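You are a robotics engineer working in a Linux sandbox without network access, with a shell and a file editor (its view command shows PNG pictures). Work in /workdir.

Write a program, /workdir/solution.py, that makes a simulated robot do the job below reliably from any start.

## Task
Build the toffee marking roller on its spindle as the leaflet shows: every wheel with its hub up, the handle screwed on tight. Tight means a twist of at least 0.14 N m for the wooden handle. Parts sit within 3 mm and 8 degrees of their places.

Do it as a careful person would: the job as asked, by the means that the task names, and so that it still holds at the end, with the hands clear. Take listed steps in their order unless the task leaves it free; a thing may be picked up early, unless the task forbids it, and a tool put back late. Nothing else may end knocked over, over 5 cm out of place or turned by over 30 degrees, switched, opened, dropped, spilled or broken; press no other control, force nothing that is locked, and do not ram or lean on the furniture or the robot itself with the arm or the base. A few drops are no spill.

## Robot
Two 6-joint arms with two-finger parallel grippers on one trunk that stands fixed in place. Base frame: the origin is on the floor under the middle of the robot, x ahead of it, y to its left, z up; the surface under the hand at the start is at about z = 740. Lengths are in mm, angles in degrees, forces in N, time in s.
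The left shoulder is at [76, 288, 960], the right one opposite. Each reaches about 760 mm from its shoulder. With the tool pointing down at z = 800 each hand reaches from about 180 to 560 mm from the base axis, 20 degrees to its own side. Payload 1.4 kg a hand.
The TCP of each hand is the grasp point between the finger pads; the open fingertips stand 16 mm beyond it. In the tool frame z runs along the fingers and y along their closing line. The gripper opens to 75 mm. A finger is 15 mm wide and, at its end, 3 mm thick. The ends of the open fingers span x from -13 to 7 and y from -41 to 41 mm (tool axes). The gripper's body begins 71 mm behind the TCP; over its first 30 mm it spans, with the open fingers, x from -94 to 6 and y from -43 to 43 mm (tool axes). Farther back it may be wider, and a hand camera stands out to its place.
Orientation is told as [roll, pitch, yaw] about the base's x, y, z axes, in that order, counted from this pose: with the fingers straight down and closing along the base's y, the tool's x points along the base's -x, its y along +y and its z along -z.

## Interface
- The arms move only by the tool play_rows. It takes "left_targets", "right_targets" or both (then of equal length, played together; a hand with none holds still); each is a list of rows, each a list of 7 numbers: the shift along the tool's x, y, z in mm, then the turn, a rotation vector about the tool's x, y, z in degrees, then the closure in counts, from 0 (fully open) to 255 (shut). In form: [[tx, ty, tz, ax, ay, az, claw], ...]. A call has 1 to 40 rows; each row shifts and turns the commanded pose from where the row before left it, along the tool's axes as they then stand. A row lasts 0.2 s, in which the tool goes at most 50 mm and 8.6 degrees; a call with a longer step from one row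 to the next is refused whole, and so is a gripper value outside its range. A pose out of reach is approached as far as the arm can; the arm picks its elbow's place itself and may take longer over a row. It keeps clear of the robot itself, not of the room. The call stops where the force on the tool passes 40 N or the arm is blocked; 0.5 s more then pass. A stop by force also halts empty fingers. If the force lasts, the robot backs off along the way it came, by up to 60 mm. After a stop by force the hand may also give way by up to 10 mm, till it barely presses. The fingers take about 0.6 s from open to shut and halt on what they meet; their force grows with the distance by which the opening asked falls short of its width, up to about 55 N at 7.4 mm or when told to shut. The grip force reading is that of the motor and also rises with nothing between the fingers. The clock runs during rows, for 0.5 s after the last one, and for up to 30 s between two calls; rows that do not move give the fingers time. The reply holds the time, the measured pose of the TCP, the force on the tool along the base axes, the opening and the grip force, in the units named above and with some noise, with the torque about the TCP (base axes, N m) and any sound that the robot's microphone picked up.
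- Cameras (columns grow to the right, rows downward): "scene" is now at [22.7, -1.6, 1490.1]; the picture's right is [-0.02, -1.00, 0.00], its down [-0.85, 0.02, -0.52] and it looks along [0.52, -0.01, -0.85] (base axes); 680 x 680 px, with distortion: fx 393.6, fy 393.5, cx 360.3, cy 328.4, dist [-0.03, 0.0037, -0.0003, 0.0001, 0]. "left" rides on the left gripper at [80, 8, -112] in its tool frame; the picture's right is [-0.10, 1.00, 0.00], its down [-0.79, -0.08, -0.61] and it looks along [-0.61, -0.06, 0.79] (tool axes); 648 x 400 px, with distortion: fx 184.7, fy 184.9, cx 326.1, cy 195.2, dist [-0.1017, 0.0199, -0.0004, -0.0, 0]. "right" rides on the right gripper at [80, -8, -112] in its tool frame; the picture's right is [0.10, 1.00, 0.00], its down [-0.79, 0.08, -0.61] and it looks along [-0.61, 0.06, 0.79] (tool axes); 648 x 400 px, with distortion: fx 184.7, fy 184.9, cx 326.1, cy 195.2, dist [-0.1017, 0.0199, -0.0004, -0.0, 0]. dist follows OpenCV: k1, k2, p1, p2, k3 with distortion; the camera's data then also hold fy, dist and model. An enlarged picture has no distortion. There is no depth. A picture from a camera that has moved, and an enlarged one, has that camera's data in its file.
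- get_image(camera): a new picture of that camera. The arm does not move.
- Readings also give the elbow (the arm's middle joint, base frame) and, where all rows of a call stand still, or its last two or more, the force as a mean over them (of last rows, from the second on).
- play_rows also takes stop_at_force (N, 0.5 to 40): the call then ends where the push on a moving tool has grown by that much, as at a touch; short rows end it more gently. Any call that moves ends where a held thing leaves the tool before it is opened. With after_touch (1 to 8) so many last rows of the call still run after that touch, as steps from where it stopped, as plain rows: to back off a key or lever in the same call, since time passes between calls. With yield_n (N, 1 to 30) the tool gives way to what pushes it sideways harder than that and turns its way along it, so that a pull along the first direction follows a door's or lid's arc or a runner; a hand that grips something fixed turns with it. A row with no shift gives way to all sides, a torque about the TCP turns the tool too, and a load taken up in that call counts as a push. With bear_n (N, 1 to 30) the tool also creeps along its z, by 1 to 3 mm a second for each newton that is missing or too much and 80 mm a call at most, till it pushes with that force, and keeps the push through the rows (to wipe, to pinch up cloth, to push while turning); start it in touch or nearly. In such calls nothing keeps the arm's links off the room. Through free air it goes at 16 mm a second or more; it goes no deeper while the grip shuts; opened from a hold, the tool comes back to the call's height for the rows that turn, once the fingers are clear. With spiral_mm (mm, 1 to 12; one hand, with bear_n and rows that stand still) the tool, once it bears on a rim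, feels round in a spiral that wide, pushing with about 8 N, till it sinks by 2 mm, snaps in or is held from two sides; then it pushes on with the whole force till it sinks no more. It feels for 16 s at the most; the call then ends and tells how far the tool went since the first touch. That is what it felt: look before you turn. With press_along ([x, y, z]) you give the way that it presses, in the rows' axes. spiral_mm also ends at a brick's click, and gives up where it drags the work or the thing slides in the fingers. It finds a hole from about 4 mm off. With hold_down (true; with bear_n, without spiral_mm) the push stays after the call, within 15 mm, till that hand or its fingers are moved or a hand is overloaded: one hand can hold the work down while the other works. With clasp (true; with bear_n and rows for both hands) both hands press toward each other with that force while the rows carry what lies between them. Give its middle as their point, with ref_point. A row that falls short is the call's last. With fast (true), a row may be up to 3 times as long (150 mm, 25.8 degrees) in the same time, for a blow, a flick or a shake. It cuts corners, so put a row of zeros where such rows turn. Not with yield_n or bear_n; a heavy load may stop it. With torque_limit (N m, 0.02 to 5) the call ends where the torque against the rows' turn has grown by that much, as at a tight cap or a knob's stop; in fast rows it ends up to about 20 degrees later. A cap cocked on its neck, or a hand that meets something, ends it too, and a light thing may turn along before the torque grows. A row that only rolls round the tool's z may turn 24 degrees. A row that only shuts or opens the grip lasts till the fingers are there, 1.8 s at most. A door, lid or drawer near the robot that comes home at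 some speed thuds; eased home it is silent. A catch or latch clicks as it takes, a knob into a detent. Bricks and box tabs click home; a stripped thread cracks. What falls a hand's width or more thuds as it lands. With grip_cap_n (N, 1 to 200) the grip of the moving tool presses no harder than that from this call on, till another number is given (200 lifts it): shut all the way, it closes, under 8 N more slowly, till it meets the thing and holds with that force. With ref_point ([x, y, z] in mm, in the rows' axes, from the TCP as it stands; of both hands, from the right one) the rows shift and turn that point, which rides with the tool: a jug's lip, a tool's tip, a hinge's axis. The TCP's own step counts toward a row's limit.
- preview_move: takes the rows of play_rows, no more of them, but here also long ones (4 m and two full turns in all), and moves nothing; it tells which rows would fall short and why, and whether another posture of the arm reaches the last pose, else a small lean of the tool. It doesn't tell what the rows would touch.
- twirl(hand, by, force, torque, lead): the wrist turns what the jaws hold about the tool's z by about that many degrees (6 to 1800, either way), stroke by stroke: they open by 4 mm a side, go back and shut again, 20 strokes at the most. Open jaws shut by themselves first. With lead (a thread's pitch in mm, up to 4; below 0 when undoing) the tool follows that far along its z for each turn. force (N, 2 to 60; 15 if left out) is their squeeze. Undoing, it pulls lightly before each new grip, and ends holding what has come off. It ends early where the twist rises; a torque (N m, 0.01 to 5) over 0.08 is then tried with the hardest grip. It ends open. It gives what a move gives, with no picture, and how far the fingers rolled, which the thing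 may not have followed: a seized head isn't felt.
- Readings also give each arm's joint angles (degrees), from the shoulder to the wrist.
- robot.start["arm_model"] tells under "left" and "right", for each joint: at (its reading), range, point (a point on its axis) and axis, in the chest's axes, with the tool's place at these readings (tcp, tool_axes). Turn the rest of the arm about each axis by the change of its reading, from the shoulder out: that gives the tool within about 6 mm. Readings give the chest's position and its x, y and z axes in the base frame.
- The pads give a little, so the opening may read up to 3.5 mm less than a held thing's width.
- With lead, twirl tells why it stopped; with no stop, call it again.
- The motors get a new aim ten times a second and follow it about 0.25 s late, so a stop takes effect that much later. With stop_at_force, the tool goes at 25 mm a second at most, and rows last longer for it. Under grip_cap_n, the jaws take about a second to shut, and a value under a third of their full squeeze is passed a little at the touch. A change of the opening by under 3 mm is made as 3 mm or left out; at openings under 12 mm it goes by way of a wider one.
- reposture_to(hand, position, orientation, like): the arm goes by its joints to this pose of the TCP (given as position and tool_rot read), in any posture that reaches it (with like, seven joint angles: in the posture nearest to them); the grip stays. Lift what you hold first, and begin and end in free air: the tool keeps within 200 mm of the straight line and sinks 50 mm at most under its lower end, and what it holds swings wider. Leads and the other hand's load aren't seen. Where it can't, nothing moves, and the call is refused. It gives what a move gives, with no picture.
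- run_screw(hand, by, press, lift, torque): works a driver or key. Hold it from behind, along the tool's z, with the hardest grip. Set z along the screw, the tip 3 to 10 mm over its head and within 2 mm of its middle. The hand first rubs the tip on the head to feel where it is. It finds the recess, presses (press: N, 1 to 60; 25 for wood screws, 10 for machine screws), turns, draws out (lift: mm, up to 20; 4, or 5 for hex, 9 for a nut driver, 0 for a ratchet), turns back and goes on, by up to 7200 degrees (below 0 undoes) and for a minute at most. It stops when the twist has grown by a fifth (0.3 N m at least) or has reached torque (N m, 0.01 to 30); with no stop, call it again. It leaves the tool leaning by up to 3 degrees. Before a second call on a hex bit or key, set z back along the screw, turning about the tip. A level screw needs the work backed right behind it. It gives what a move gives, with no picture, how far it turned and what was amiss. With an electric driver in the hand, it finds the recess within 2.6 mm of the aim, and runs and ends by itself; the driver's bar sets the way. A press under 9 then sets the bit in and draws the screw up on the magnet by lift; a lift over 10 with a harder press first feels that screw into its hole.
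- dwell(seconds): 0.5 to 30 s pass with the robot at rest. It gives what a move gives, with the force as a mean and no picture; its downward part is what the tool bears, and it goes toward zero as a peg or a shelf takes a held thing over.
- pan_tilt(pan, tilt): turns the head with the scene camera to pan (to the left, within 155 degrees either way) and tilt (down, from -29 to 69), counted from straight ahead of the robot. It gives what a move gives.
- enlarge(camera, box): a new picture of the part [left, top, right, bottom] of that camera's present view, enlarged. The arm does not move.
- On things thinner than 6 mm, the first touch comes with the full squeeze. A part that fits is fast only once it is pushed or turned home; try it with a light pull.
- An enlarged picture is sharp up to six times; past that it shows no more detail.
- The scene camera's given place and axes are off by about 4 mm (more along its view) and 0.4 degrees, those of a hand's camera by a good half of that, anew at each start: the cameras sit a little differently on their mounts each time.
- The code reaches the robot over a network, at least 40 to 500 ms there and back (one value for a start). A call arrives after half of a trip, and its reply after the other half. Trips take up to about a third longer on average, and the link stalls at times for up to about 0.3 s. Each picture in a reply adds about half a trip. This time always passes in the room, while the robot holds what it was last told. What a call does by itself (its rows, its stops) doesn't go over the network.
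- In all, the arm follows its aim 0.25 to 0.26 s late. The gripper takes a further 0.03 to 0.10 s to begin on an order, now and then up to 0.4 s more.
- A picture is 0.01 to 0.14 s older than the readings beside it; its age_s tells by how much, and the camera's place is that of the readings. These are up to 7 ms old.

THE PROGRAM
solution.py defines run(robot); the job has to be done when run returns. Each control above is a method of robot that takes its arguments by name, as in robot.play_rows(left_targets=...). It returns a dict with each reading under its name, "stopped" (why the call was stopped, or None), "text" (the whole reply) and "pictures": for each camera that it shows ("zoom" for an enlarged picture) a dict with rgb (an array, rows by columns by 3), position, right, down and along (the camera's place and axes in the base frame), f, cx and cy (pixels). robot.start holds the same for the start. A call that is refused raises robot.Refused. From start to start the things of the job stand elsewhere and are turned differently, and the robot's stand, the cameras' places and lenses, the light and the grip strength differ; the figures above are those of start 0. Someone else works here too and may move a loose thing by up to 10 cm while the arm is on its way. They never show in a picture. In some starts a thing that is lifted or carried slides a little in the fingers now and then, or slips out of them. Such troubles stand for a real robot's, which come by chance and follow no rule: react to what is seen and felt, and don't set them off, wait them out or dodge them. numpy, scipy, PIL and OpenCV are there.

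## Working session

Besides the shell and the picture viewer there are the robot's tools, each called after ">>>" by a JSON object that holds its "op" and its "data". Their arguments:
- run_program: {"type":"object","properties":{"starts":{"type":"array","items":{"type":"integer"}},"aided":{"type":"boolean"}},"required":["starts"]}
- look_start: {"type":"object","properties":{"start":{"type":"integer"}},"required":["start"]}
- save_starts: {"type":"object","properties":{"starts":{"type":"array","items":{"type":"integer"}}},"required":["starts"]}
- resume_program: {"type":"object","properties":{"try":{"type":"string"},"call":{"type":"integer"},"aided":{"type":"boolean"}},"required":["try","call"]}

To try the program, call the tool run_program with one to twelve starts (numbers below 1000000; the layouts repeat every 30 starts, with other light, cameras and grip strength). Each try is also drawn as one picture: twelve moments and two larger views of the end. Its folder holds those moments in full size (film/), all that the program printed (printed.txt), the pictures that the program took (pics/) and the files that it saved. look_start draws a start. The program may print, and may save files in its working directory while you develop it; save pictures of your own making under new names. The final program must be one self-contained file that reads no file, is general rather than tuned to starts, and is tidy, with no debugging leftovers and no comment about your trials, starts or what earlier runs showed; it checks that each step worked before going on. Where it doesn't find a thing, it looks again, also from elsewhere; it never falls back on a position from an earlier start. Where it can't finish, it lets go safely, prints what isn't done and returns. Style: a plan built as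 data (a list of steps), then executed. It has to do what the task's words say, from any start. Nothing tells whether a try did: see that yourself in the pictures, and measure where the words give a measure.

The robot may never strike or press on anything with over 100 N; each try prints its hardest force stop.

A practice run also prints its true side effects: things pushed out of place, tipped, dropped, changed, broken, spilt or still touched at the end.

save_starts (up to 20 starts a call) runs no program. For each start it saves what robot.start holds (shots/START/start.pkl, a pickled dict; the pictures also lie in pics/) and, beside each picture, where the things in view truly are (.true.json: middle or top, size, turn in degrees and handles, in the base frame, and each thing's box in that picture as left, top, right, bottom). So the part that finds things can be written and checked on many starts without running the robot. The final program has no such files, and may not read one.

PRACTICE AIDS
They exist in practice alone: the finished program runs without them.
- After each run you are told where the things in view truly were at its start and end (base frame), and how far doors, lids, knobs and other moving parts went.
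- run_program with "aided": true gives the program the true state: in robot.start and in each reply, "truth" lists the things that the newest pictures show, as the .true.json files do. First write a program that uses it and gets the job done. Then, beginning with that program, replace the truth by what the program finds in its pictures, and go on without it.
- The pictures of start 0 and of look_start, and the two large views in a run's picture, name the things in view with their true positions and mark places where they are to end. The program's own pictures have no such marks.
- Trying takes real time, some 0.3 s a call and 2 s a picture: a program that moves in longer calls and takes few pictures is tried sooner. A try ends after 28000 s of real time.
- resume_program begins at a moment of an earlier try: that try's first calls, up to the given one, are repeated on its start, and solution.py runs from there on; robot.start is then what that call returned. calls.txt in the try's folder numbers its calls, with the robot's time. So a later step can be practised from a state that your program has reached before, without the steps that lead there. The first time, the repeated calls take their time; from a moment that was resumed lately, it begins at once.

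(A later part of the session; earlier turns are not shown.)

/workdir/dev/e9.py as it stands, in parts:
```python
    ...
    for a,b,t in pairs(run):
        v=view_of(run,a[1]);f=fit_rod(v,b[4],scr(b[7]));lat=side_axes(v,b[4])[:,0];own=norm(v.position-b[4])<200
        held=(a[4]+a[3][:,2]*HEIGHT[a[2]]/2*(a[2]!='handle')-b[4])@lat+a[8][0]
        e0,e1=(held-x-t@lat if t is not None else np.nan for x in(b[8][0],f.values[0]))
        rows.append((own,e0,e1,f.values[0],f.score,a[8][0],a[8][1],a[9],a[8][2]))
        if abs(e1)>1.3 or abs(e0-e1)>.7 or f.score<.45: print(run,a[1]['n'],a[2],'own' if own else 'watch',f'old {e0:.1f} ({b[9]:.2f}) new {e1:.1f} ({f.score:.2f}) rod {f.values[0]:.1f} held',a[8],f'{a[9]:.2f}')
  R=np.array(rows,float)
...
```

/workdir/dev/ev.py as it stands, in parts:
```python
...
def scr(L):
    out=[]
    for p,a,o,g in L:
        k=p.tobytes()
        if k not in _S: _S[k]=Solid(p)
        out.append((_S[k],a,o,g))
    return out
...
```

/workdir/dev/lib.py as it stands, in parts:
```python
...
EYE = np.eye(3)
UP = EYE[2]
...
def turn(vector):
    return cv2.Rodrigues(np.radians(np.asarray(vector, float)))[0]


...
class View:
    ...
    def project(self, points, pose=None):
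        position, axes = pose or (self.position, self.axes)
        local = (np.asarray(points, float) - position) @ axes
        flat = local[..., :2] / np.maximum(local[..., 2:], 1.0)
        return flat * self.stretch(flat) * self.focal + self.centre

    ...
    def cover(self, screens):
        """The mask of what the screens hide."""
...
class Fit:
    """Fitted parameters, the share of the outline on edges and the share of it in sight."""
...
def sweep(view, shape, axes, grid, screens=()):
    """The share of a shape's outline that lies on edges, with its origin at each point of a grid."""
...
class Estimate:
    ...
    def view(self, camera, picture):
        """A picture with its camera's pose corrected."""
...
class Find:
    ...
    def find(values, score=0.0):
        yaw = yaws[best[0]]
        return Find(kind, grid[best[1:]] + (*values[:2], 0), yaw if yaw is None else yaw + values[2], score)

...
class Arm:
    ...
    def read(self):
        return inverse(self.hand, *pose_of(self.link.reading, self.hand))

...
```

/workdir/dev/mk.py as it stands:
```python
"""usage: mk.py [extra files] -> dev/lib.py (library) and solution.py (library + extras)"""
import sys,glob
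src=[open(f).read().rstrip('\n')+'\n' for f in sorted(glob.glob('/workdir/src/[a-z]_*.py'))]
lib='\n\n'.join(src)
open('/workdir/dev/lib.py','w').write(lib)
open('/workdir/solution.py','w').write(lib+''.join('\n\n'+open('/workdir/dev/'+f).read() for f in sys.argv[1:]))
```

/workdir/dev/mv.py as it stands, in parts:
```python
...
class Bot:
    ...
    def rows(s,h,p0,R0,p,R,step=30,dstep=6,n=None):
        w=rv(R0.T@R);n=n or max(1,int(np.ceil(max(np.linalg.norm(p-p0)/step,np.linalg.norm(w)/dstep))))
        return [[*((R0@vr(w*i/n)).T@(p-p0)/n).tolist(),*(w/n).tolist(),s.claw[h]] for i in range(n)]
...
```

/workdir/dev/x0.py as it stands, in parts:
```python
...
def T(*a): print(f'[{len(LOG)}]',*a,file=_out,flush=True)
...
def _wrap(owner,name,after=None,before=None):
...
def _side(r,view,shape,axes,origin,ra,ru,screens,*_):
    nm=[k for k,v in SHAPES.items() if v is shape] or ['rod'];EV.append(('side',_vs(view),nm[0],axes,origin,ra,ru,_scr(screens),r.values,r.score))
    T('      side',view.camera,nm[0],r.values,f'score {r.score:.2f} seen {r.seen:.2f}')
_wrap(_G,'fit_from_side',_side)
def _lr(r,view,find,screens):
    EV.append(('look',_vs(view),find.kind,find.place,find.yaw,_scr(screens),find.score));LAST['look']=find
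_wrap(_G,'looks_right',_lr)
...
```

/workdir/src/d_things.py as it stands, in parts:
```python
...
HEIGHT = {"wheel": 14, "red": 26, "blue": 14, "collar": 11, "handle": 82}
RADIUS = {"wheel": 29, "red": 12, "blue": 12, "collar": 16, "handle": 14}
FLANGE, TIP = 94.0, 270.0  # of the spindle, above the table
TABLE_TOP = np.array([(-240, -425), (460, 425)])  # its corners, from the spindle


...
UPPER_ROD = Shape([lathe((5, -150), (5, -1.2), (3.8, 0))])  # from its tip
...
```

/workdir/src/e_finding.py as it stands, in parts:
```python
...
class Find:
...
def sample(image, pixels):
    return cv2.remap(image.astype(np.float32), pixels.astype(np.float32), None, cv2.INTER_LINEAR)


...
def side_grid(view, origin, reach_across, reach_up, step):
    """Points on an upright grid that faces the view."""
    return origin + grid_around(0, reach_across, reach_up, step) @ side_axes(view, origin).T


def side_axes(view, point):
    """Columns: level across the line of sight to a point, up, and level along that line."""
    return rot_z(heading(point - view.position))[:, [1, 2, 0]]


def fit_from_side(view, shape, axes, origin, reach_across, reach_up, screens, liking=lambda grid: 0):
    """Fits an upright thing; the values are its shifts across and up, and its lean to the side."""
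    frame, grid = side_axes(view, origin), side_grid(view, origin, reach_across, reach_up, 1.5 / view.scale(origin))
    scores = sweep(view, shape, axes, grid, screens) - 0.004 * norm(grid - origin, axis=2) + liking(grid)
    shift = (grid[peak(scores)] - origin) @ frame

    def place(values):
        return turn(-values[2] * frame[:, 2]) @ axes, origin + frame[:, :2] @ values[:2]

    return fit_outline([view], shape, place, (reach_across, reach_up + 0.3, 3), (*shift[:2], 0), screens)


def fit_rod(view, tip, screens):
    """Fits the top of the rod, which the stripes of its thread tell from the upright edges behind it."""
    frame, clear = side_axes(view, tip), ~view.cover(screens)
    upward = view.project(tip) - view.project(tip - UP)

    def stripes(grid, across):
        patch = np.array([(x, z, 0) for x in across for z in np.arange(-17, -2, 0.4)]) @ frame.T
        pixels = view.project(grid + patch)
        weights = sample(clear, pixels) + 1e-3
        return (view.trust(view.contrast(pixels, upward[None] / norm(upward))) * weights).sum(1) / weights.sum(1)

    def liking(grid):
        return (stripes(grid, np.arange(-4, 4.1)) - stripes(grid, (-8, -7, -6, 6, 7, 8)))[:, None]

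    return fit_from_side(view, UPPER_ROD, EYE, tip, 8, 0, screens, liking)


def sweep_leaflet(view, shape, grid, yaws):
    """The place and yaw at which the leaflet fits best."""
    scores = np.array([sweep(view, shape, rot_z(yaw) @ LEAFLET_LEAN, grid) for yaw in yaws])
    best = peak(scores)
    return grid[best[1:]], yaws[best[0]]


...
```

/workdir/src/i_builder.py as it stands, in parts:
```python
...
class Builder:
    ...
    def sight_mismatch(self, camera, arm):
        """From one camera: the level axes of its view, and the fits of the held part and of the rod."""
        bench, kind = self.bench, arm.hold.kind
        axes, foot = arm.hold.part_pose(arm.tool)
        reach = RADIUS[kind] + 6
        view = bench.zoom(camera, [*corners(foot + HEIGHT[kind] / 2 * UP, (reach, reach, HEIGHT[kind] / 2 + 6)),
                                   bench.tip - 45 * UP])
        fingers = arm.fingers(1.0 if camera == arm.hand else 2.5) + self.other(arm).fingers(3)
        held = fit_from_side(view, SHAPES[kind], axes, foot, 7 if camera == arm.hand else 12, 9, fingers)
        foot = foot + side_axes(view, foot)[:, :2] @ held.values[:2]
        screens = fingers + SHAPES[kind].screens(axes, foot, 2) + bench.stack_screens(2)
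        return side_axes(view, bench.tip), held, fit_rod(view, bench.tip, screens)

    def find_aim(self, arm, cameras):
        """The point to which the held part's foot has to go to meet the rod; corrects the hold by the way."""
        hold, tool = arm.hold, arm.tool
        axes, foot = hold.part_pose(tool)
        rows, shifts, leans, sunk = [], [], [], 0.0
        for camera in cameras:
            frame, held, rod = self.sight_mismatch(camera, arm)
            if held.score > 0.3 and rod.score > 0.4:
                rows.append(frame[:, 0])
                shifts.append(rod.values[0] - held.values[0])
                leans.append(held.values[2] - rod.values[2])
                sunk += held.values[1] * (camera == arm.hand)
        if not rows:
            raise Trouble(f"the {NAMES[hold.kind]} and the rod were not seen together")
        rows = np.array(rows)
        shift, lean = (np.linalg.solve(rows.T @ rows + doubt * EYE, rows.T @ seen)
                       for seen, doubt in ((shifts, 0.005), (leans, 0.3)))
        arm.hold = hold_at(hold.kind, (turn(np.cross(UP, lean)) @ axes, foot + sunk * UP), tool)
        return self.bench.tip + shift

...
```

View /workdir/pics/m.png

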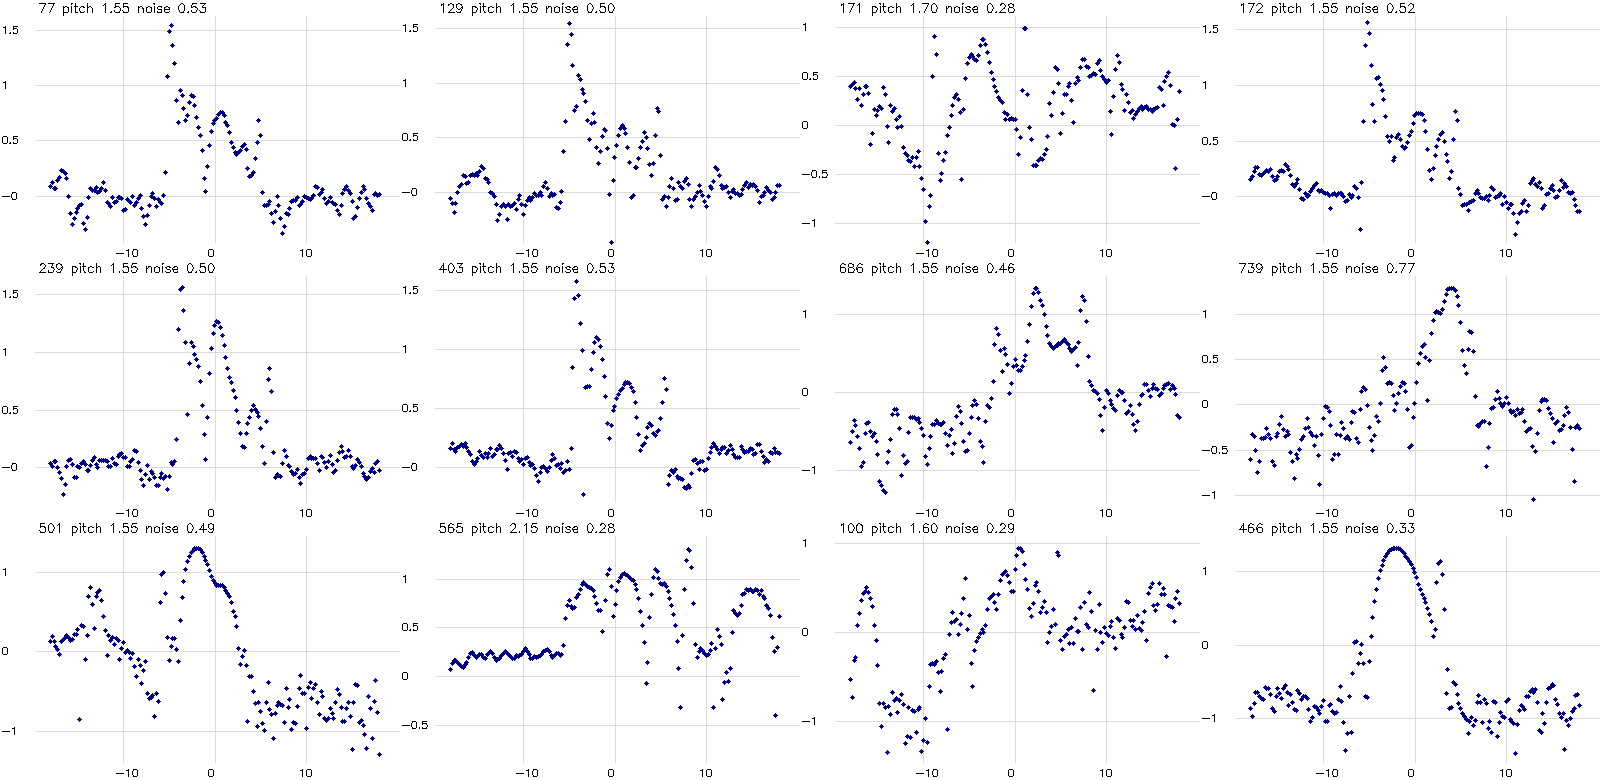

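```bash
cd /workdir/src; python3 - <<'E'
def sub(f,a,b):
    s=open(f).read();assert a in s,(f,a);open(f,'w').write(s.replace(a,b,1))
sub('e_finding.py',", screens, liking=lambda grid: 0):",", screens):")
sub('e_finding.py'," + liking(grid)","")
s=open('e_finding.py').read();a=s.index("def fit_rod");b=s.index("def sweep_leaflet")
s=s[:a]+'''def find_rod(view, tip, screens):
    """How far to the side the top of the rod is seen, and the score of that.

    Steel shows little outline, so the ripple of the thread counts too; it is strongest at both flanks.
    """
    patch = side_grid(view, tip - 10 * UP, 16, 8, 0.2)
    pixels, heights = view.project(patch), patch[0, :, 2]
    grey = sample(view.rgb.mean(2), pixels)
    weights = sample(~view.cover(screens), pixels) * np.hanning(len(heights) + 8)[4:-4] + 1e-3
    ripple = abs((grey - cv2.blur(grey, (15, 1))) * weights @ np.exp(2j * np.pi * heights / PITCH)) / weights.sum(1)
    shifts = np.linspace(-8, 8, 81)
    inside, flanks = abs(shifts) < 5.1, abs(abs(shifts) - 4.7) < 0.35
    kernel = inside / inside.sum() + flanks / flanks.sum() - 2.0 * ~inside / (~inside).sum()
    line, sight = side_grid(view, tip, 8, 0, 0.2), side_axes(view, tip)[:, 2]
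    edges = np.max([sweep(view, UPPER_ROD, turn(lean * sight), line, screens)[:, 0] for lean in (-0.6, 0, 0.6)], axis=0)
    scores = edges + 0.3 * np.convolve(np.log10(ripple + 0.4), kernel, "valid") - 0.003 * shifts ** 2
    return shifts[scores.argmax()], scores.max()


'''+s[b:]
open('e_finding.py','w').write(s)
sub('d_things.py','''FLANGE, TIP = 94.0, 270.0  # of the spindle, above the table
''','''FLANGE, TIP = 94.0, 270.0  # of the spindle, above the table
PITCH = 1.54  # of its thread, as the near side of it appears
''')
E
cd ../dev; python3 mk.py x0.py
python3 - <<'E'
s=open('e9.py').read()
s=s.replace("f=fit_rod(v,b[4],scr(b[7]));","sh,sc=find_rod(v,b[4],scr(b[7]));f=Fit([sh],sc,0,0);").replace("+a[8][0]\n","+a[8][0]+np.radians(a[8][2]-b[8][2])*HEIGHT[a[2]]/2*0\n").replace("a[3][:,2]*HEIGHT[a[2]]/2*(a[2]!='handle')","(turn(-a[8][2]*side_axes(v,a[4])[:,2])@a[3])[:,2]*HEIGHT[a[2]]/2").replace("f.score<.45","f.score<.6")
open('e9.py','w').write(s)
E
python3 e9.py 019_start0 020_start1 020_start7 020_start12 020_start16
```

```text
020_start1 77 wheel watch old 7.8 (0.38) new -0.4 (0.95) rod 0.0 held [ 2.12 -1.13 -0.55] 0.54
020_start1 129 red watch old 7.4 (0.45) new 0.0 (1.04) rod -0.2 held [ 1.54 -2.17 -0.16] 0.80
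020_start1 172 wheel watch old 6.9 (0.57) new -0.4 (0.93) rod -0.6 held [ 1.01  2.52 -0.23] 0.59
020_start1 180 wheel watch old 7.6 (0.58) new -0.4 (0.98) rod -0.4 held [ 0.95  0.62 -0.36] 0.49
020_start1 185 wheel watch old 7.7 (0.64) new -0.4 (1.06) rod -0.6 held [0.97 1.05 0.14] 0.56
020_start1 324 blue watch old 10.0 (0.51) new 0.1 (1.03) rod 1.0 held [ 3.89  0.95 -0.61] 0.86
020_start1 339 blue watch old 9.3 (0.58) new -0.4 (1.07) rod 0.6 held [ 3.25 -0.82 -0.09] 0.81
020_start1 403 wheel watch old 8.6 (0.36) new 0.5 (0.92) rod 0.4 held [ 4.36 -1.09 -1.08] 0.57
020_start1 571 collar watch old 6.8 (0.35) new -0.4 (0.93) rod -0.2 held [ 1.7  -0.6  -0.64] 0.48
020_start12 739 handle own old 1.2 (0.43) new -0.5 (0.74) rod 1.4 held [-0.94 -0.06 -0.92] 0.62
020_start16 193 blue own old 1.0 (0.78) new 1.5 (0.97) rod -1.8 held [-0.14  0.33  0.33] 0.88
020_start16 572 handle own old 1.3 (0.45) new 0.5 (1.25) rod 3.4 held [ 0.63 -0.21 -0.92] 0.56
own 156 old,new,rod,score,held x,z,score,lean
[ 0.07  0.02 -0.78  1.18 -0.15  0.27  0.61 -0.2 ]
[0.44 0.46 1.97 0.18 0.71 0.59 0.1  0.46]
[-0.93 -1.22 -4.6   0.65 -1.35 -1.33  0.39 -1.45]
[1.28 1.48 3.6  1.55 1.72 2.7  0.88 1.09]
watch 156 old,new,rod,score,held x,z,score,lean
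[ 0.34 -0.1  -0.37  1.11 -0.1  -0.05  0.66  0.06]
[1.96 0.43 1.11 0.13 2.65 1.6  0.15 0.58]
[-1.24 -1.05 -3.4   0.79 -5.54 -4.2   0.39 -1.39]
[10.04  0.92  3.    1.43  4.8   4.13  0.97  2.45]
```

```bash
cd /workdir/src; python3 - <<'E'
def sub(f,a,b):
    s=open(f).read();assert a in s,(f,a);open(f,'w').write(s.replace(a,b,1))
sub('i_builder.py','''"""From one camera: the level axes of its view, and the fits of the held part and of the rod."""''','''"""From one camera: its level axis, the held part's fit, and the rod's shift and score."""''')
sub('i_builder.py',"return side_axes(view, bench.tip), held, fit_rod(view, bench.tip, screens)","return side_axes(view, bench.tip)[:, 0], held, *find_rod(view, bench.tip, screens)")
sub('i_builder.py','''            frame, held, rod = self.sight_mismatch(camera, arm)
            if held.score > 0.3 and rod.score > 0.4:
                rows.append(frame[:, 0])
                shifts.append(rod.values[0] - held.values[0])
                leans.append(held.values[2] - rod.values[2])
''','''            across, held, rod_shift, rod_score = self.sight_mismatch(camera, arm)
            if held.score > 0.3 and rod_score > 0.5:
                rows.append(across)
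                shifts.append(rod_shift - held.values[0])
                leans.append(held.values[2])
''')
E
cd ../dev; python3 - <<'E'
s=open('x0.py').read()
s=s.replace("_wrap(_G,'fit_from_side',_side)","_wrap(_G,'fit_from_side',_side)\n_wrap(_G,'find_rod',lambda r,v,tip,s:_side(Fit(np.array([r[0],0,0]),r[1],1,0),v,UPPER_ROD,EYE,tip,8,0,s))")
s=s.replace("def _lr(r,view,find,screens):","def _lr(r,view,find,screens):\n    if not r: T('    not right',find.kind,f'{find.score:.2f}')")
open('x0.py','w').write(s)
E
python3 mk.py x0.py; python3 -c "import lib"; cat > tr.sh <<'E'
#!/bin/bash
# tr.sh run from to
awk -v a=$2 -v b=$3 '{n=$1;gsub(/[][]/,"",n); if($1 !~ /^\[[0-9]+\]$/ && p || n+0>=a && n+0<=b) {print;p=1} else p=0}' /workdir/runs/$1/trace.txt | sed 's/  */ /g' | cut -c1-170
E
chmod +x tr.sh
```

```text
(no output)
```

>>> {"op": "run_program", "data": {"starts": [2,3,4,5,6,8,9,10,13,24,26,28], "aided": true}}

```text
start 2: the program ran to its end; ended at 1051 s after 668 calls; force stops 0; side effects: none; picture: runs/021_start2/film.png
truly, at the start (base frame, mm): brass marking wheel middle [492.0, 322.0, 747.0], turned 85.0 degrees; long red spacer middle [490.0, 33.0, 753.0], turned 40.0 degrees; brass marking wheel middle [370.0, -20.0, 747.0], turned -138.0 degrees; short blue spacer middle [681.0, -58.0, 747.0], turned 1.0 degrees; brass marking wheel middle [608.0, -121.0, 747.0], turned 171.0 degrees; short blue spacer middle [428.0, -110.0, 747.0], turned 68.0 degrees; brass marking wheel middle [598.0, 40.0, 747.0], turned 0.0 degrees; long red spacer middle [421.0, -392.0, 753.0], turned -126.0 degrees; brass marking wheel middle [423.0, 212.0, 747.0], turned -147.0 degrees; steel collar middle [371.0, -252.0, 745.0], turned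 -103.0 degrees; wooden handle middle [516.0, -176.0, 752.0], turned -100.0 degrees; roller spindle middle [530.0, -50.0, 881.0], turned -90.0 degrees
truly, at the end (base frame, mm): brass marking wheel middle [530.0, -50.0, 909.0], turned 34.0 degrees; long red spacer middle [530.0, -50.0, 957.0], turned 35.0 degrees; brass marking wheel middle [530.0, -50.0, 841.0], turned -152.0 degrees; short blue spacer middle [530.0, -50.0, 923.0], turned -8.0 degrees; brass marking wheel middle [530.0, -50.0, 977.0], turned 117.0 degrees; short blue spacer middle [530.0, -50.0, 895.0], turned 64.0 degrees; brass marking wheel middle [530.0, -50.0, 937.0], turned -1.0 degrees; long red spacer middle [530.0, -50.0, 861.0], turned -80.0 degrees; brass marking wheel middle [530.0, -50.0, 881.0], turned -179.0 degrees; steel collar middle [530.0, -50.0, 989.0], turned -75.0 degrees; wooden handle middle [530.0, -50.0, 1037.0], turned -106.0 degrees
The roller is built.

start 3: the program ran to its end; ended at 1022 s after 667 calls; force stops 0; side effects: none; picture: runs/021_start3/film.png
truly, at the start (base frame, mm): brass marking wheel middle [473.0, -118.0, 747.0], turned -157.0 degrees; long red spacer middle [315.0, -332.0, 753.0], turned -39.0 degrees; brass marking wheel middle [338.0, 343.0, 747.0], turned -129.0 degrees; short blue spacer middle [278.0, 45.0, 747.0], turned -139.0 degrees; brass marking wheel middle [380.0, 23.0, 747.0], turned 39.0 degrees; short blue spacer middle [518.0, -192.0, 747.0], turned 130.0 degrees; brass marking wheel middle [632.0, 73.0, 747.0], turned 111.0 degrees; long red spacer middle [369.0, -212.0, 753.0], turned 64.0 degrees; brass marking wheel middle [530.0, 132.0, 747.0], turned 92.0 degrees; steel collar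 middle [569.0, -35.0, 745.0], turned 139.0 degrees; wooden handle middle [347.0, -118.0, 752.0], turned -22.0 degrees; roller spindle middle [480.0, 0.0, 881.0], turned -90.0 degrees
truly, at the end (base frame, mm): brass marking wheel middle [480.0, 0.0, 937.0], turned -149.0 degrees; long red spacer middle [480.0, 0.0, 957.0], turned -8.0 degrees; brass marking wheel middle [480.0, 0.0, 977.0], turned 127.0 degrees; short blue spacer middle [480.0, 0.0, 895.0], turned -175.0 degrees; brass marking wheel middle [480.0, 0.0, 841.0], turned 34.0 degrees; brass marking wheel middle [480.0, 0.0, 909.0], turned 105.0 degrees; long red spacer middle [480.0, 0.0, 861.0], turned 104.0 degrees; brass marking wheel middle [480.0, 0.0, 881.0], turned 68.0 degrees; steel collar middle [480.0, 0.0, 989.0], turned 80.0 degrees; wooden handle middle [480.0, 0.0, 1037.0], turned -103.0 degrees
[521] the right arm fell short
The roller is built.

start 4: the program ran to its end; ended at 1078 s after 609 calls; force stops 0; side effects: none; picture: runs/021_start4/film.png
truly, at the start (base frame, mm): brass marking wheel middle [552.0, 246.0, 747.0], turned 74.0 degrees; long red spacer middle [368.0, -324.0, 753.0], turned 99.0 degrees; brass marking wheel middle [440.0, 254.0, 747.0], turned 17.0 degrees; short blue spacer middle [393.0, -241.0, 747.0], turned 77.0 degrees; brass marking wheel middle [505.0, -179.0, 747.0], turned 108.0 degrees; short blue spacer middle [308.0, -299.0, 747.0], turned 81.0 degrees; brass marking wheel middle [543.0, 61.0, 747.0], turned 64.0 degrees; long red spacer middle [560.0, -353.0, 753.0], turned -45.0 degrees; brass marking wheel middle [345.0, -9.0, 747.0], turned 157.0 degrees; steel collar middle [418.0, -41.0, 745.0],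 turned -16.0 degrees; wooden handle middle [415.0, -145.0, 752.0], turned -40.0 degrees; roller spindle middle [530.0, -50.0, 881.0], turned -90.0 degrees
truly, at the end (base frame, mm): brass marking wheel middle [530.0, -50.0, 977.0], turned 40.0 degrees; long red spacer middle [530.0, -50.0, 957.0], turned 169.0 degrees; brass marking wheel middle [530.0, -50.0, 909.0], turned -11.0 degrees; short blue spacer middle [530.0, -50.0, 895.0], turned 103.0 degrees; brass marking wheel middle [530.0, -50.0, 937.0], turned 133.0 degrees; short blue spacer middle [530.0, -50.0, 923.0], turned 103.0 degrees; brass marking wheel middle [530.0, -50.0, 881.0], turned 97.0 degrees; long red spacer middle [530.0, -50.0, 861.0], turned -28.0 degrees; brass marking wheel middle [530.0, -50.0, 841.0], turned 133.0 degrees; steel collar middle [530.0, -50.0, 989.0], turned -11.0 degrees; wooden handle middle [530.0, -50.0, 1037.0], turned -109.0 degrees
The roller is built.

start 5: the program ran to its end; ended at 1034 s after 679 calls; force stops 0; side effects: none; picture: runs/021_start5/film.png
truly, at the start (base frame, mm): brass marking wheel middle [440.0, 264.0, 747.0], turned -28.0 degrees; long red spacer middle [373.0, -125.0, 753.0], turned 27.0 degrees; brass marking wheel middle [288.0, 210.0, 747.0], turned -42.0 degrees; short blue spacer middle [547.0, -32.0, 747.0], turned -40.0 degrees; brass marking wheel middle [574.0, -150.0, 747.0], turned 115.0 degrees; short blue spacer middle [288.0, -325.0, 747.0], turned -81.0 degrees; brass marking wheel middle [465.0, -108.0, 747.0], turned -36.0 degrees; long red spacer middle [247.0, -72.0, 753.0], turned 90.0 degrees; brass marking wheel middle [431.0, 149.0, 747.0], turned 139.0 degrees; steel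 collar middle [343.0, 37.0, 745.0], turned -55.0 degrees; wooden handle middle [266.0, 40.0, 752.0], turned 71.0 degrees; roller spindle middle [430.0, 0.0, 881.0], turned -90.0 degrees
truly, at the end (base frame, mm): brass marking wheel middle [430.0, 0.0, 841.0], turned -76.0 degrees; long red spacer middle [430.0, 0.0, 861.0], turned 32.0 degrees; brass marking wheel middle [430.0, 0.0, 937.0], turned -73.0 degrees; short blue spacer middle [430.0, 0.0, 923.0], turned -72.0 degrees; brass marking wheel middle [430.0, 0.0, 909.0], turned 144.0 degrees; short blue spacer middle [430.0, 0.0, 895.0], turned 36.0 degrees; brass marking wheel middle [430.0, 0.0, 881.0], turned -36.0 degrees; long red spacer middle [430.0, 0.0, 957.0], turned 35.0 degrees; brass marking wheel middle [430.0, 0.0, 977.0], turned 120.0 degrees; steel collar middle [430.0, 0.0, 989.0], turned -78.0 degrees; wooden handle middle [430.0, 0.0, 1037.0], turned -176.0 degrees
[196] the short blue spacer is no longer where it was
[205] the short blue spacer is no longer where it was
[214] the short blue spacer is no longer where it was
[526] stopped in row 6 (left hand): the held thing left the tool; the commanded pose is now the measured one
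The roller is built.

start 6: the program ran to its end; ended at 1097 s after 635 calls; force stops 0; side effects: none; picture: runs/021_start6/film.png
truly, at the start (base frame, mm): brass marking wheel middle [534.0, 95.0, 747.0], turned 157.0 degrees; long red spacer middle [616.0, -261.0, 753.0], turned 115.0 degrees; brass marking wheel middle [468.0, 291.0, 747.0], turned -159.0 degrees; short blue spacer middle [504.0, -247.0, 747.0], turned 57.0 degrees; brass marking wheel middle [423.0, 0.0, 747.0], turned 133.0 degrees; short blue spacer middle [671.0, 13.0, 747.0], turned -31.0 degrees; brass marking wheel middle [640.0, 111.0, 747.0], turned 6.0 degrees; long red spacer middle [597.0, -131.0, 753.0], turned 145.0 degrees; brass marking wheel middle [507.0, 185.0, 747.0], turned -15.0 degrees; steel collar middle [433.0, -255.0, 745.0], turned -113.0 degrees; wooden handle middle [365.0, -184.0, 752.0], turned -97.0 degrees; roller spindle middle [530.0, -50.0, 881.0], turned -90.0 degrees
truly, at the end (base frame, mm): brass marking wheel middle [530.0, -50.0, 909.0], turned 134.0 degrees; long red spacer middle [530.0, -50.0, 861.0], turned 134.0 degrees; brass marking wheel middle [530.0, -50.0, 937.0], turned 166.0 degrees; short blue spacer middle [530.0, -50.0, 895.0], turned 72.0 degrees; brass marking wheel middle [530.0, -50.0, 841.0], turned 120.0 degrees; short blue spacer middle [530.0, -50.0, 923.0], turned -41.0 degrees; brass marking wheel middle [530.0, -50.0, 977.0], turned -15.0 degrees; long red spacer middle [530.0, -50.0, 957.0], turned 117.0 degrees; brass marking wheel middle [530.0, -50.0, 881.0], turned -46.0 degrees; steel collar middle [530.0, -50.0, 989.0], turned -62.0 degrees; wooden handle middle [530.0, -50.0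, 1037.0], turned -109.0 degrees
The roller is built.

start 8: the program ran to its end; ended at 364 s after 221 calls; force stops 0; side effects: none; picture: runs/021_start8/film.png
truly, at the start (base frame, mm): brass marking wheel middle [493.0, 276.0, 747.0], turned -149.0 degrees; long red spacer middle [390.0, -131.0, 753.0], turned -79.0 degrees; brass marking wheel middle [387.0, 140.0, 747.0], turned -140.0 degrees; short blue spacer middle [505.0, -167.0, 747.0], turned -134.0 degrees; brass marking wheel middle [580.0, -100.0, 747.0], turned 174.0 degrees; short blue spacer middle [556.0, 47.0, 747.0], turned 46.0 degrees; brass marking wheel middle [344.0, 267.0, 747.0], turned 160.0 degrees; long red spacer middle [431.0, -47.0, 753.0], turned -103.0 degrees; brass marking wheel middle [322.0, 27.0, 747.0], turned -87.0 degrees; steel collar middle [509.0, 174.0, 745.0], turned 72.0 degrees; wooden handle middle [375.0, -227.0, 752.0], turned -163.0 degrees; roller spindle middle [480.0, 50.0, 881.0], turned -90.0 degrees
truly, at the end (base frame, mm): brass marking wheel middle [493.0, 276.0, 747.0], turned -149.0 degrees; long red spacer middle [390.0, -131.0, 753.0], turned -79.0 degrees; brass marking wheel middle [387.0, 140.0, 747.0], turned -140.0 degrees; short blue spacer middle [505.0, -167.0, 747.0], turned -134.0 degrees; brass marking wheel middle [580.0, -100.0, 747.0], turned 174.0 degrees; short blue spacer middle [556.0, 47.0, 747.0], turned 46.0 degrees; brass marking wheel middle [481.0, 50.0, 841.0], turned 149.0 degrees; long red spacer middle [481.0, 50.0, 861.0], turned -103.0 degrees; brass marking wheel middle [481.0, 50.0, 881.0], turned -67.0 degrees; steel collar middle [509.0, 174.0, 745.0], turned 72.0 degrees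; wooden handle middle [375.0, -227.0, 752.0], turned -163.0 degrees; roller spindle middle [480.0, 50.0, 881.0], turned -90.0 degrees; marking roller leaflet middle [698.0, 167.0, 873.0], turned -91.0 degrees
[191] the left arm fell short
[194] there is no free way back for the left arm
[195] there is no free way back for the left arm
[197] there is no free way back for the left arm
[198] there is no free way back for the left arm
[200] there is no free way back for the left arm
[201] there is no free way back for the left arm
[203] there is no free way back for the left arm
[204] there is no free way back for the left arm
[206] there is no free way back for the left arm
[207] there is no free way back for the left arm
[209] there is no free way back for the left arm
[209] there is no free way back for the left arm
[211] there is no free way back for the left arm
[211] there is no free way back for the left arm
[213] there is no free way back for the left arm
[213] there is no free way back for the left arm
[215] there is no free way back for the left arm
[215] there is no free way back for the left arm
[217] there is no free way back for the left arm
[217] there is no free way back for the left arm
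[219] there is no free way back for the left arm
[219] there is no free way back for the left arm
[221] there is no free way back for the left arm
Not done: slide on a short blue spacer; slide on a marking wheel; slide on a short blue spacer; slide on a marking wheel; slide on a long red spacer; slide on a marking wheel; slide on a steel collar; screw the handle on tight; take the hands away

start 9: the program ran to its end; ended at 1200 s after 664 calls; force stops 0; side effects: none; picture: runs/021_start9/film.png
truly, at the start (base frame, mm): brass marking wheel middle [493.0, 219.0, 747.0], turned 150.0 degrees; long red spacer middle [463.0, 52.0, 753.0], turned 104.0 degrees; brass marking wheel middle [419.0, 323.0, 747.0], turned -12.0 degrees; short blue spacer middle [501.0, -186.0, 747.0], turned -51.0 degrees; brass marking wheel middle [395.0, 119.0, 747.0], turned -5.0 degrees; short blue spacer middle [205.0, 2.0, 747.0], turned 163.0 degrees; brass marking wheel middle [503.0, -71.0, 747.0], turned -40.0 degrees; long red spacer middle [284.0, -12.0, 753.0], turned -164.0 degrees; brass marking wheel middle [253.0, 237.0, 747.0], turned -124.0 degrees; steel collar middle [279.0, -203.0, 745.0], turned 74.0 degrees; wooden handle middle [559.0, -262.0, 752.0], turned 168.0 degrees; roller spindle middle [380.0, 0.0, 881.0], turned -90.0 degrees
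truly, at the end (base frame, mm): brass marking wheel middle [380.0, 0.0, 881.0], turned 114.0 degrees; long red spacer middle [380.0, 0.0, 957.0], turned 158.0 degrees; brass marking wheel middle [380.0, 0.0, 841.0], turned -78.0 degrees; brass marking wheel middle [380.0, 0.0, 937.0], turned -8.0 degrees; short blue spacer middle [380.0, 0.0, 923.0], turned -118.0 degrees; brass marking wheel middle [380.0, 0.0, 977.0], turned -34.0 degrees; long red spacer middle [380.0, 0.0, 861.0], turned -174.0 degrees; brass marking wheel middle [380.0, 0.0, 909.0], turned -166.0 degrees; steel collar middle [380.0, 0.0, 989.0], turned 96.0 degrees; wooden handle middle [380.0, 0.0, 1037.0], turned -94.0 degrees
[535] the wooden handle did not line up with the rod
The roller is built.

start 10: the program ran to its end; ended at 987 s after 657 calls; force stops 0; side effects: none; picture: runs/021_start10/film.png
truly, at the start (base frame, mm): brass marking wheel middle [575.0, 86.0, 747.0], turned -159.0 degrees; long red spacer middle [425.0, -330.0, 753.0], turned 27.0 degrees; brass marking wheel middle [290.0, -131.0, 747.0], turned 12.0 degrees; short blue spacer middle [374.0, -339.0, 747.0], turned -127.0 degrees; brass marking wheel middle [390.0, 97.0, 747.0], turned -42.0 degrees; short blue spacer middle [537.0, -310.0, 747.0], turned -45.0 degrees; brass marking wheel middle [586.0, 216.0, 747.0], turned 71.0 degrees; long red spacer middle [487.0, -82.0, 753.0], turned 83.0 degrees; brass marking wheel middle [319.0, 196.0, 747.0], turned 75.0 degrees; steel collar middle [437.0, -112.0, 745.0], turned -88.0 degrees; wooden handle middle [391.0, -200.0, 752.0], turned -137.0 degrees; roller spindle middle [480.0, 0.0, 881.0], turned -90.0 degrees
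truly, at the end (base frame, mm): brass marking wheel middle [480.0, 0.0, 977.0], turned -157.0 degrees; long red spacer middle [480.0, 0.0, 861.0], turned 49.0 degrees; brass marking wheel middle [480.0, 0.0, 937.0], turned 34.0 degrees; short blue spacer middle [480.0, 0.0, 923.0], turned -38.0 degrees; brass marking wheel middle [480.0, 0.0, 909.0], turned -38.0 degrees; short blue spacer middle [480.0, 0.0, 895.0], turned -37.0 degrees; brass marking wheel middle [480.0, 0.0, 881.0], turned 34.0 degrees; long red spacer middle [480.0, 0.0, 957.0], turned 35.0 degrees; brass marking wheel middle [480.0, 0.0, 841.0], turned 35.0 degrees; steel collar middle [480.0, 0.0, 989.0], turned -129.0 degrees; wooden handle middle [480.0, 0.0, 1037.0], turned -100.0 degrees
The roller is built.

start 13: the program ran to its end; ended at 1063 s after 692 calls; force stops 0; side effects: none; picture: runs/021_start13/film.png
truly, at the start (base frame, mm): brass marking wheel middle [536.0, 169.0, 747.0], turned 120.0 degrees; long red spacer middle [409.0, -55.0, 753.0], turned 36.0 degrees; brass marking wheel middle [551.0, 338.0, 747.0], turned -81.0 degrees; short blue spacer middle [563.0, -31.0, 747.0], turned 65.0 degrees; brass marking wheel middle [317.0, 40.0, 747.0], turned 43.0 degrees; short blue spacer middle [501.0, -63.0, 747.0], turned 135.0 degrees; brass marking wheel middle [606.0, 52.0, 747.0], turned -141.0 degrees; long red spacer middle [320.0, -249.0, 753.0], turned 150.0 degrees; brass marking wheel middle [368.0, 412.0, 747.0], turned 93.0 degrees; steel collar middle [461.0, -212.0, 745.0], turned 12.0 degrees; wooden handle middle [576.0, -147.0, 752.0], turned -31.0 degrees; roller spindle middle [480.0, 50.0, 881.0], turned -90.0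 degrees
truly, at the end (base frame, mm): brass marking wheel middle [480.0, 50.0, 881.0], turned 110.0 degrees; long red spacer middle [480.0, 50.0, 861.0], turned 38.0 degrees; brass marking wheel middle [480.0, 50.0, 909.0], turned -106.0 degrees; brass marking wheel middle [480.0, 50.0, 841.0], turned 54.0 degrees; short blue spacer middle [480.0, 50.0, 895.0], turned 146.0 degrees; brass marking wheel middle [480.0, 50.0, 977.0], turned -94.0 degrees; long red spacer middle [480.0, 50.0, 957.0], turned -138.0 degrees; brass marking wheel middle [480.0, 50.0, 937.0], turned 2.0 degrees; steel collar middle [480.0, 50.0, 989.0], turned 37.0 degrees; wooden handle middle [480.0, 50.0, 1037.0], turned -169.0 degrees
[362] the long red spacer is no longer where it was
[409] the long red spacer did not line up with the rod
The roller is built.

start 24: the program ran to its end; ended at 975 s after 634 calls; force stops 0; side effects: none; picture: runs/021_start24/film.png
truly, at the start (base frame, mm): brass marking wheel middle [403.0, 380.0, 747.0], turned -39.0 degrees; long red spacer middle [437.0, -76.0, 753.0], turned -170.0 degrees; brass marking wheel middle [406.0, 182.0, 747.0], turned 149.0 degrees; short blue spacer middle [422.0, -130.0, 747.0], turned -38.0 degrees; brass marking wheel middle [334.0, 85.0, 747.0], turned -169.0 degrees; short blue spacer middle [386.0, -38.0, 747.0], turned 64.0 degrees; brass marking wheel middle [542.0, 193.0, 747.0], turned 113.0 degrees; long red spacer middle [251.0, -97.0, 753.0], turned -70.0 degrees; brass marking wheel middle [539.0, 37.0, 747.0], turned -42.0 degrees; steel collar middle [451.0, -206.0, 745.0], turned -151.0 degrees; wooden handle middle [597.0, -74.0, 752.0], turned 145.0 degrees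; roller spindle middle [430.0, 50.0, 881.0], turned -90.0 degrees
truly, at the end (base frame, mm): brass marking wheel middle [430.0, 50.0, 909.0], turned -86.0 degrees; long red spacer middle [430.0, 50.0, 957.0], turned -160.0 degrees; brass marking wheel middle [430.0, 50.0, 881.0], turned 141.0 degrees; brass marking wheel middle [431.0, 50.0, 841.0], turned -174.0 degrees; short blue spacer middle [430.0, 50.0, 895.0], turned 78.0 degrees; brass marking wheel middle [430.0, 50.0, 937.0], turned 90.0 degrees; long red spacer middle [430.0, 50.0, 861.0], turned -48.0 degrees; brass marking wheel middle [430.0, 50.0, 977.0], turned 23.0 degrees; steel collar middle [430.0, 50.0, 989.0], turned -134.0 degrees; wooden handle middle [430.0, 50.0, 1037.0], turned -93.0 degrees
The roller is built.

start 26: the program ran to its end; ended at 989 s after 643 calls; force stops 0; side effects: none; picture: runs/021_start26/film.png
truly, at the start (base frame, mm): brass marking wheel middle [537.0, -88.0, 747.0], turned -86.0 degrees; long red spacer middle [426.0, -290.0, 753.0], turned -68.0 degrees; brass marking wheel middle [464.0, 217.0, 747.0], turned -113.0 degrees; short blue spacer middle [576.0, 4.0, 747.0], turned 34.0 degrees; brass marking wheel middle [559.0, 115.0, 747.0], turned 157.0 degrees; short blue spacer middle [499.0, -180.0, 747.0], turned 61.0 degrees; brass marking wheel middle [356.0, 26.0, 747.0], turned 101.0 degrees; long red spacer middle [656.0, -175.0, 753.0], turned -104.0 degrees; brass marking wheel middle [474.0, 313.0, 747.0], turned 176.0 degrees; steel collar middle [418.0, -195.0, 745.0], turned 130.0 degrees; wooden handle middle [521.0, -261.0, 752.0], turned 122.0 degrees; roller spindle middle [480.0, 0.0, 881.0],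 turned -90.0 degrees
truly, at the end (base frame, mm): brass marking wheel middle [480.0, 0.0, 977.0], turned -76.0 degrees; long red spacer middle [480.0, 0.0, 861.0], turned -38.0 degrees; brass marking wheel middle [480.0, 0.0, 881.0], turned -147.0 degrees; short blue spacer middle [480.0, 0.0, 923.0], turned 90.0 degrees; brass marking wheel middle [480.0, 0.0, 937.0], turned 141.0 degrees; short blue spacer middle [480.0, 0.0, 895.0], turned 69.0 degrees; brass marking wheel middle [480.0, 0.0, 841.0], turned 104.0 degrees; long red spacer middle [480.0, 0.0, 957.0], turned -75.0 degrees; brass marking wheel middle [480.0, 0.0, 909.0], turned 140.0 degrees; steel collar middle [480.0, 0.0, 989.0], turned 145.0 degrees; wooden handle middle [480.0, 0.0, 1037.0], turned -101.0 degrees
The roller is built.

start 28: the program ran to its end; ended at 413 s after 310 calls; force stops 0; side effects: none; picture: runs/021_start28/film.png
truly, at the start (base frame, mm): brass marking wheel middle [389.0, -72.0, 747.0], turned -30.0 degrees; long red spacer middle [510.0, -284.0, 753.0], turned 93.0 degrees; brass marking wheel middle [394.0, 119.0, 747.0], turned 143.0 degrees; brass marking wheel middle [630.0, 155.0, 747.0], turned 57.0 degrees; short blue spacer middle [447.0, -232.0, 747.0], turned -23.0 degrees; brass marking wheel middle [545.0, 70.0, 747.0], turned -84.0 degrees; long red spacer middle [670.0, -83.0, 753.0], turned -75.0 degrees; brass marking wheel middle [496.0, 265.0, 747.0], turned -65.0 degrees; steel collar middle [653.0, -230.0, 745.0], turned 55.0 degrees; wooden handle middle [360.0, -212.0, 752.0], turned -95.0 degrees; roller spindle middle [530.0, -50.0, 881.0], turned -90.0 degrees
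truly, at the end (base frame, mm): brass marking wheel middle [531.0, -50.0, 881.0], turned -45.0 degrees; long red spacer middle [510.0, -284.0, 753.0], turned 93.0 degrees; brass marking wheel middle [531.0, -49.0, 841.0], turned 122.0 degrees; short blue spacer middle [610.0, -60.0, 747.0], turned 33.0 degrees; brass marking wheel middle [630.0, 155.0, 747.0], turned 57.0 degrees; short blue spacer middle [531.0, -49.0, 895.0], turned -1.0 degrees; brass marking wheel middle [531.0, -50.0, 909.0], turned -59.0 degrees; long red spacer middle [531.0, -49.0, 861.0], turned -70.0 degrees; brass marking wheel middle [496.0, 265.0, 747.0], turned -65.0 degrees; steel collar middle [653.0, -230.0, 745.0], turned 55.0 degrees; wooden handle middle [360.0, -212.0, 752.0], turned -95.0 degrees
[284] no hand gets at the short blue spacer
[290] no hand gets at the short blue spacer
[294] no hand gets at the short blue spacer
[298] no hand gets at the short blue spacer
[302] no hand gets at the short blue spacer
[306] no hand gets at the short blue spacer
Not done: slide on a short blue spacer; slide on a marking wheel; slide on a long red spacer; slide on a marking wheel; slide on a steel collar; screw the handle on tight
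```

```bash
cd /workdir/dev; ./tr.sh 021_start8 186 196; echo; ./tr.sh 021_start3 516 526; echo; ./tr.sh 021_start5 192 222; echo; ./tr.sh 021_start5 505 560 | grep -v "side\|settle"; echo;  ./tr.sh 021_start28 0 60 | grep "scan left\|scan right"; ./tr.sh 021_start28 284 292
```

```text
[189] side left wheel [ 1.8 -1.1 0.1] score 0.53 seen 0.93
[189] seated True
[189] DONE wheel 284.1
[189] MOUNT blue
[189] pick blue 10 [ 506.1 -178.6 740. ] left az -47 tilt 45 lean 0 along 0 merit 44
[191] !! play_rows None None ['left hand out of reach, approached as far as the arm can']
[191] TROUBLE in go the left arm fell short
[191] TROUBLE the left arm fell short
[191] get_clear left 36.6 [ 69.7 -187.7 73.4] False
[193] get_clear right 74.7 [-56.2 -74.9 332.4] False
[194] TROUBLE in park there is no free way back for the left arm
[194] TROUBLE there is no free way back for the left arm
[194] MOUNT blue
[194] pick blue 10 [ 506.1 -178.6 740. ] right az 47 tilt 45 lean 0 along 0 merit 42
[195] TROUBLE in park there is no free way back for the left arm
[195] TROUBLE there is no free way back for the left arm
[195] get_clear left 54.6 [ 68.8 -186.5 72.6] False
[196] get_clear right 36.6 [-56.1 -75.1 332.5] False

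[516] side left collar [7.2 1.5 0. ] score 0.69 seen 0.56
[516] side left rod [1. 0. 0.] score 1.05 seen 1.00
[516] aim [-5.8 -2.5 0. ] foot-aim [-0.3 -0.6 6.8] tilt 49.4 TRUE [0. 0. 5.5] 0
[519] settle True 3 [ 0.1 -0.9 -0.8] [1.1, 0.5, -0.6]
[521] !! play_rows None None ['right hand out of reach, approached as far as the arm can']
[521] TROUBLE in slide_on the right arm fell short
[521] TROUBLE the right arm fell short
[521] get_clear left 74.9 [-63.5 71.6 332.1] False
[522] get_clear right 49.7 [-13.3 -8.1 269.6] False
[525] MOUNT collar

[196] not right blue 0.29
[196] TROUBLE in look_at the short blue spacer is no longer where it was
[196] TROUBLE the short blue spacer is no longer where it was
[196] get_clear left 36.5 [-140.2 -320. 58.6] False
[197] get_clear right 49.6 [-180. -237.3 490.4] False
[200] scan scene ['handle 0~', 'wheel 1', 'wheel 3', 'blue 4', 'collar 5'] missing ['blue']
[201] scan scene ['handle 0~', 'wheel 7', 'red 8', 'blue 11', 'blue 4', 'collar 5'] missing []
[201] MOUNT blue
[201] pick blue 11 [ 299.8 -321.6 740. ] left az -85 tilt 45 lean 0 along 0 merit 42
[205] not right blue 0.31
[205] TROUBLE in look_at the short blue spacer is no longer where it was
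[205] TROUBLE the short blue spacer is no longer where it was
[205] get_clear left 36.5 [-140.3 -318.3 56.2] False
[206] get_clear right 54.6 [-180.1 -236.9 491.2] False
[209] scan scene ['handle 0~', 'wheel 1', 'wheel 3', 'blue 4', 'collar 5'] missing ['blue']
[210] scan scene ['handle 0~', 'wheel 7', 'red 8', 'blue 12', 'blue 4', 'collar 5'] missing []
[210] MOUNT blue
[210] pick blue 12 [ 299.7 -321.6 740. ] left az -53 tilt 45 lean 0 along 0 merit 42
[214] not right blue 0.29
[214] TROUBLE in look_at the short blue spacer is no longer where it was
[214] TROUBLE the short blue spacer is no longer where it was
[214] get_clear left 36.5 [-143.8 -320.6 57.9] False
[215] get_clear right 54.6 [-180.3 -237. 492.3] False
[218] scan scene ['handle 0~', 'wheel 1', 'wheel 3', 'blue 4', 'collar 5'] missing ['blue']
[219] scan scene ['handle 0~', 'wheel 7', 'red 8', 'blue 13', 'blue 4', 'collar 5'] missing []
[219] MOUNT blue
[219] pick blue 13 [ 299.7 -321.6 740. ] right az -69 tilt 45 lean 0 along 0 merit 40

[511] seated True
[511] DONE collar 648.9
[511] MOUNT handle
[511] pick handle 0 [270.9 44.9 740. ] left az 0 tilt 0 lean 0 along 7 merit 44
[515] look handle 0 0.68 fit-pred [ 1.3 -4. 0.8] corner-place [-1.3 3.6 41.8] 250.9347322100592
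[517] look handle 0 0.67 fit-pred [ 0.6 -1.9 0.7] corner-place [ 1.2 -1.2 18.7] 251.07403156700204
[524] look handle 0 0.62 fit-pred [ 0.3 -1.2 1.2] corner-place [ 0.5 -0.6 3.6] 251.24252336682778
[526] !! play_rows stopped in row 6 (left hand): the held thing left the tool; the commanded pose is now the measured one None []
[526] TROUBLE in pick stopped in row 6 (left hand): the held thing left the tool; the commanded pose is now the measured one
[526] TROUBLE stopped in row 6 (left hand): the held thing left the tool; the commanded pose is now the measured one
[526] get_clear left 0.0 [-166.9 34.3 58.7] True
[527] get_clear right 75.0 [-54.4 -73.4 329. ] False
[528] MOUNT handle
[531] scan scene ['handle 14~'] missing []
[532] scan scene ['handle 14~'] missing []
[532] pick handle 14 [269.5 44.4 740. ] left az 0 tilt 0 lean 0 along 7 merit 44
[536] look handle 14 0.68 fit-pred [ 0.3 -1.2 -0. ] corner-place [-0.8 2.7 41. ] 249.37710931553406
[538] look handle 14 0.67 fit-pred [-0.7 -1.5 0.1] corner-place [ 0.5 -1.4 17.4] 249.4263787555891
[545] look handle 14 0.64 fit-pred [ 0.1 -0.5 0.9] corner-place [ 0.2 -0.9 3.6] 249.65749437036075
[547] picked 23.4 [47.9 -0. 7.3] 90.0
[552] watcher ['left', 'right'] 7 79 [ -33.5 -128.1 19.5]
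[554] aim [5.4 4.1 0. ] foot-aim [-6.7 -3.9 18.7] tilt 89.6 TRUE [-7. -5. 19.] 2
[560] aim [4. 5. 0.] foot-aim [ 0.8 -1.4 6.4] tilt 88.8 TRUE [ 0. -2. 7.] 2

[284] side right wheel [-1.6 0.5 -0.2] score 0.61 seen 0.93
[284] seated True
[284] DONE wheel 382.4
[284] MOUNT blue
[284] TROUBLE in fetch no hand gets at the short blue spacer
[284] TROUBLE no hand gets at the short blue spacer
[284] get_clear left 75.0 [-44.5 80.7 334.1] False
[285] get_clear right 49.6 [-73.2 -42.5 205.6] False
[289] scan scene ['wheel 2', 'collar 12'] missing []
[290] scan scene ['handle 5~', 'red 13', 'collar 14'] missing []
[290] MOUNT blue
[290] TROUBLE in fetch no hand gets at the short blue spacer
[290] TROUBLE no hand gets at the short blue spacer
[290] get_clear left 75.0 [-272.8 277.9 489.7] False
[291] get_clear right 54.6 [-272.4 -184. 490.1] False
```

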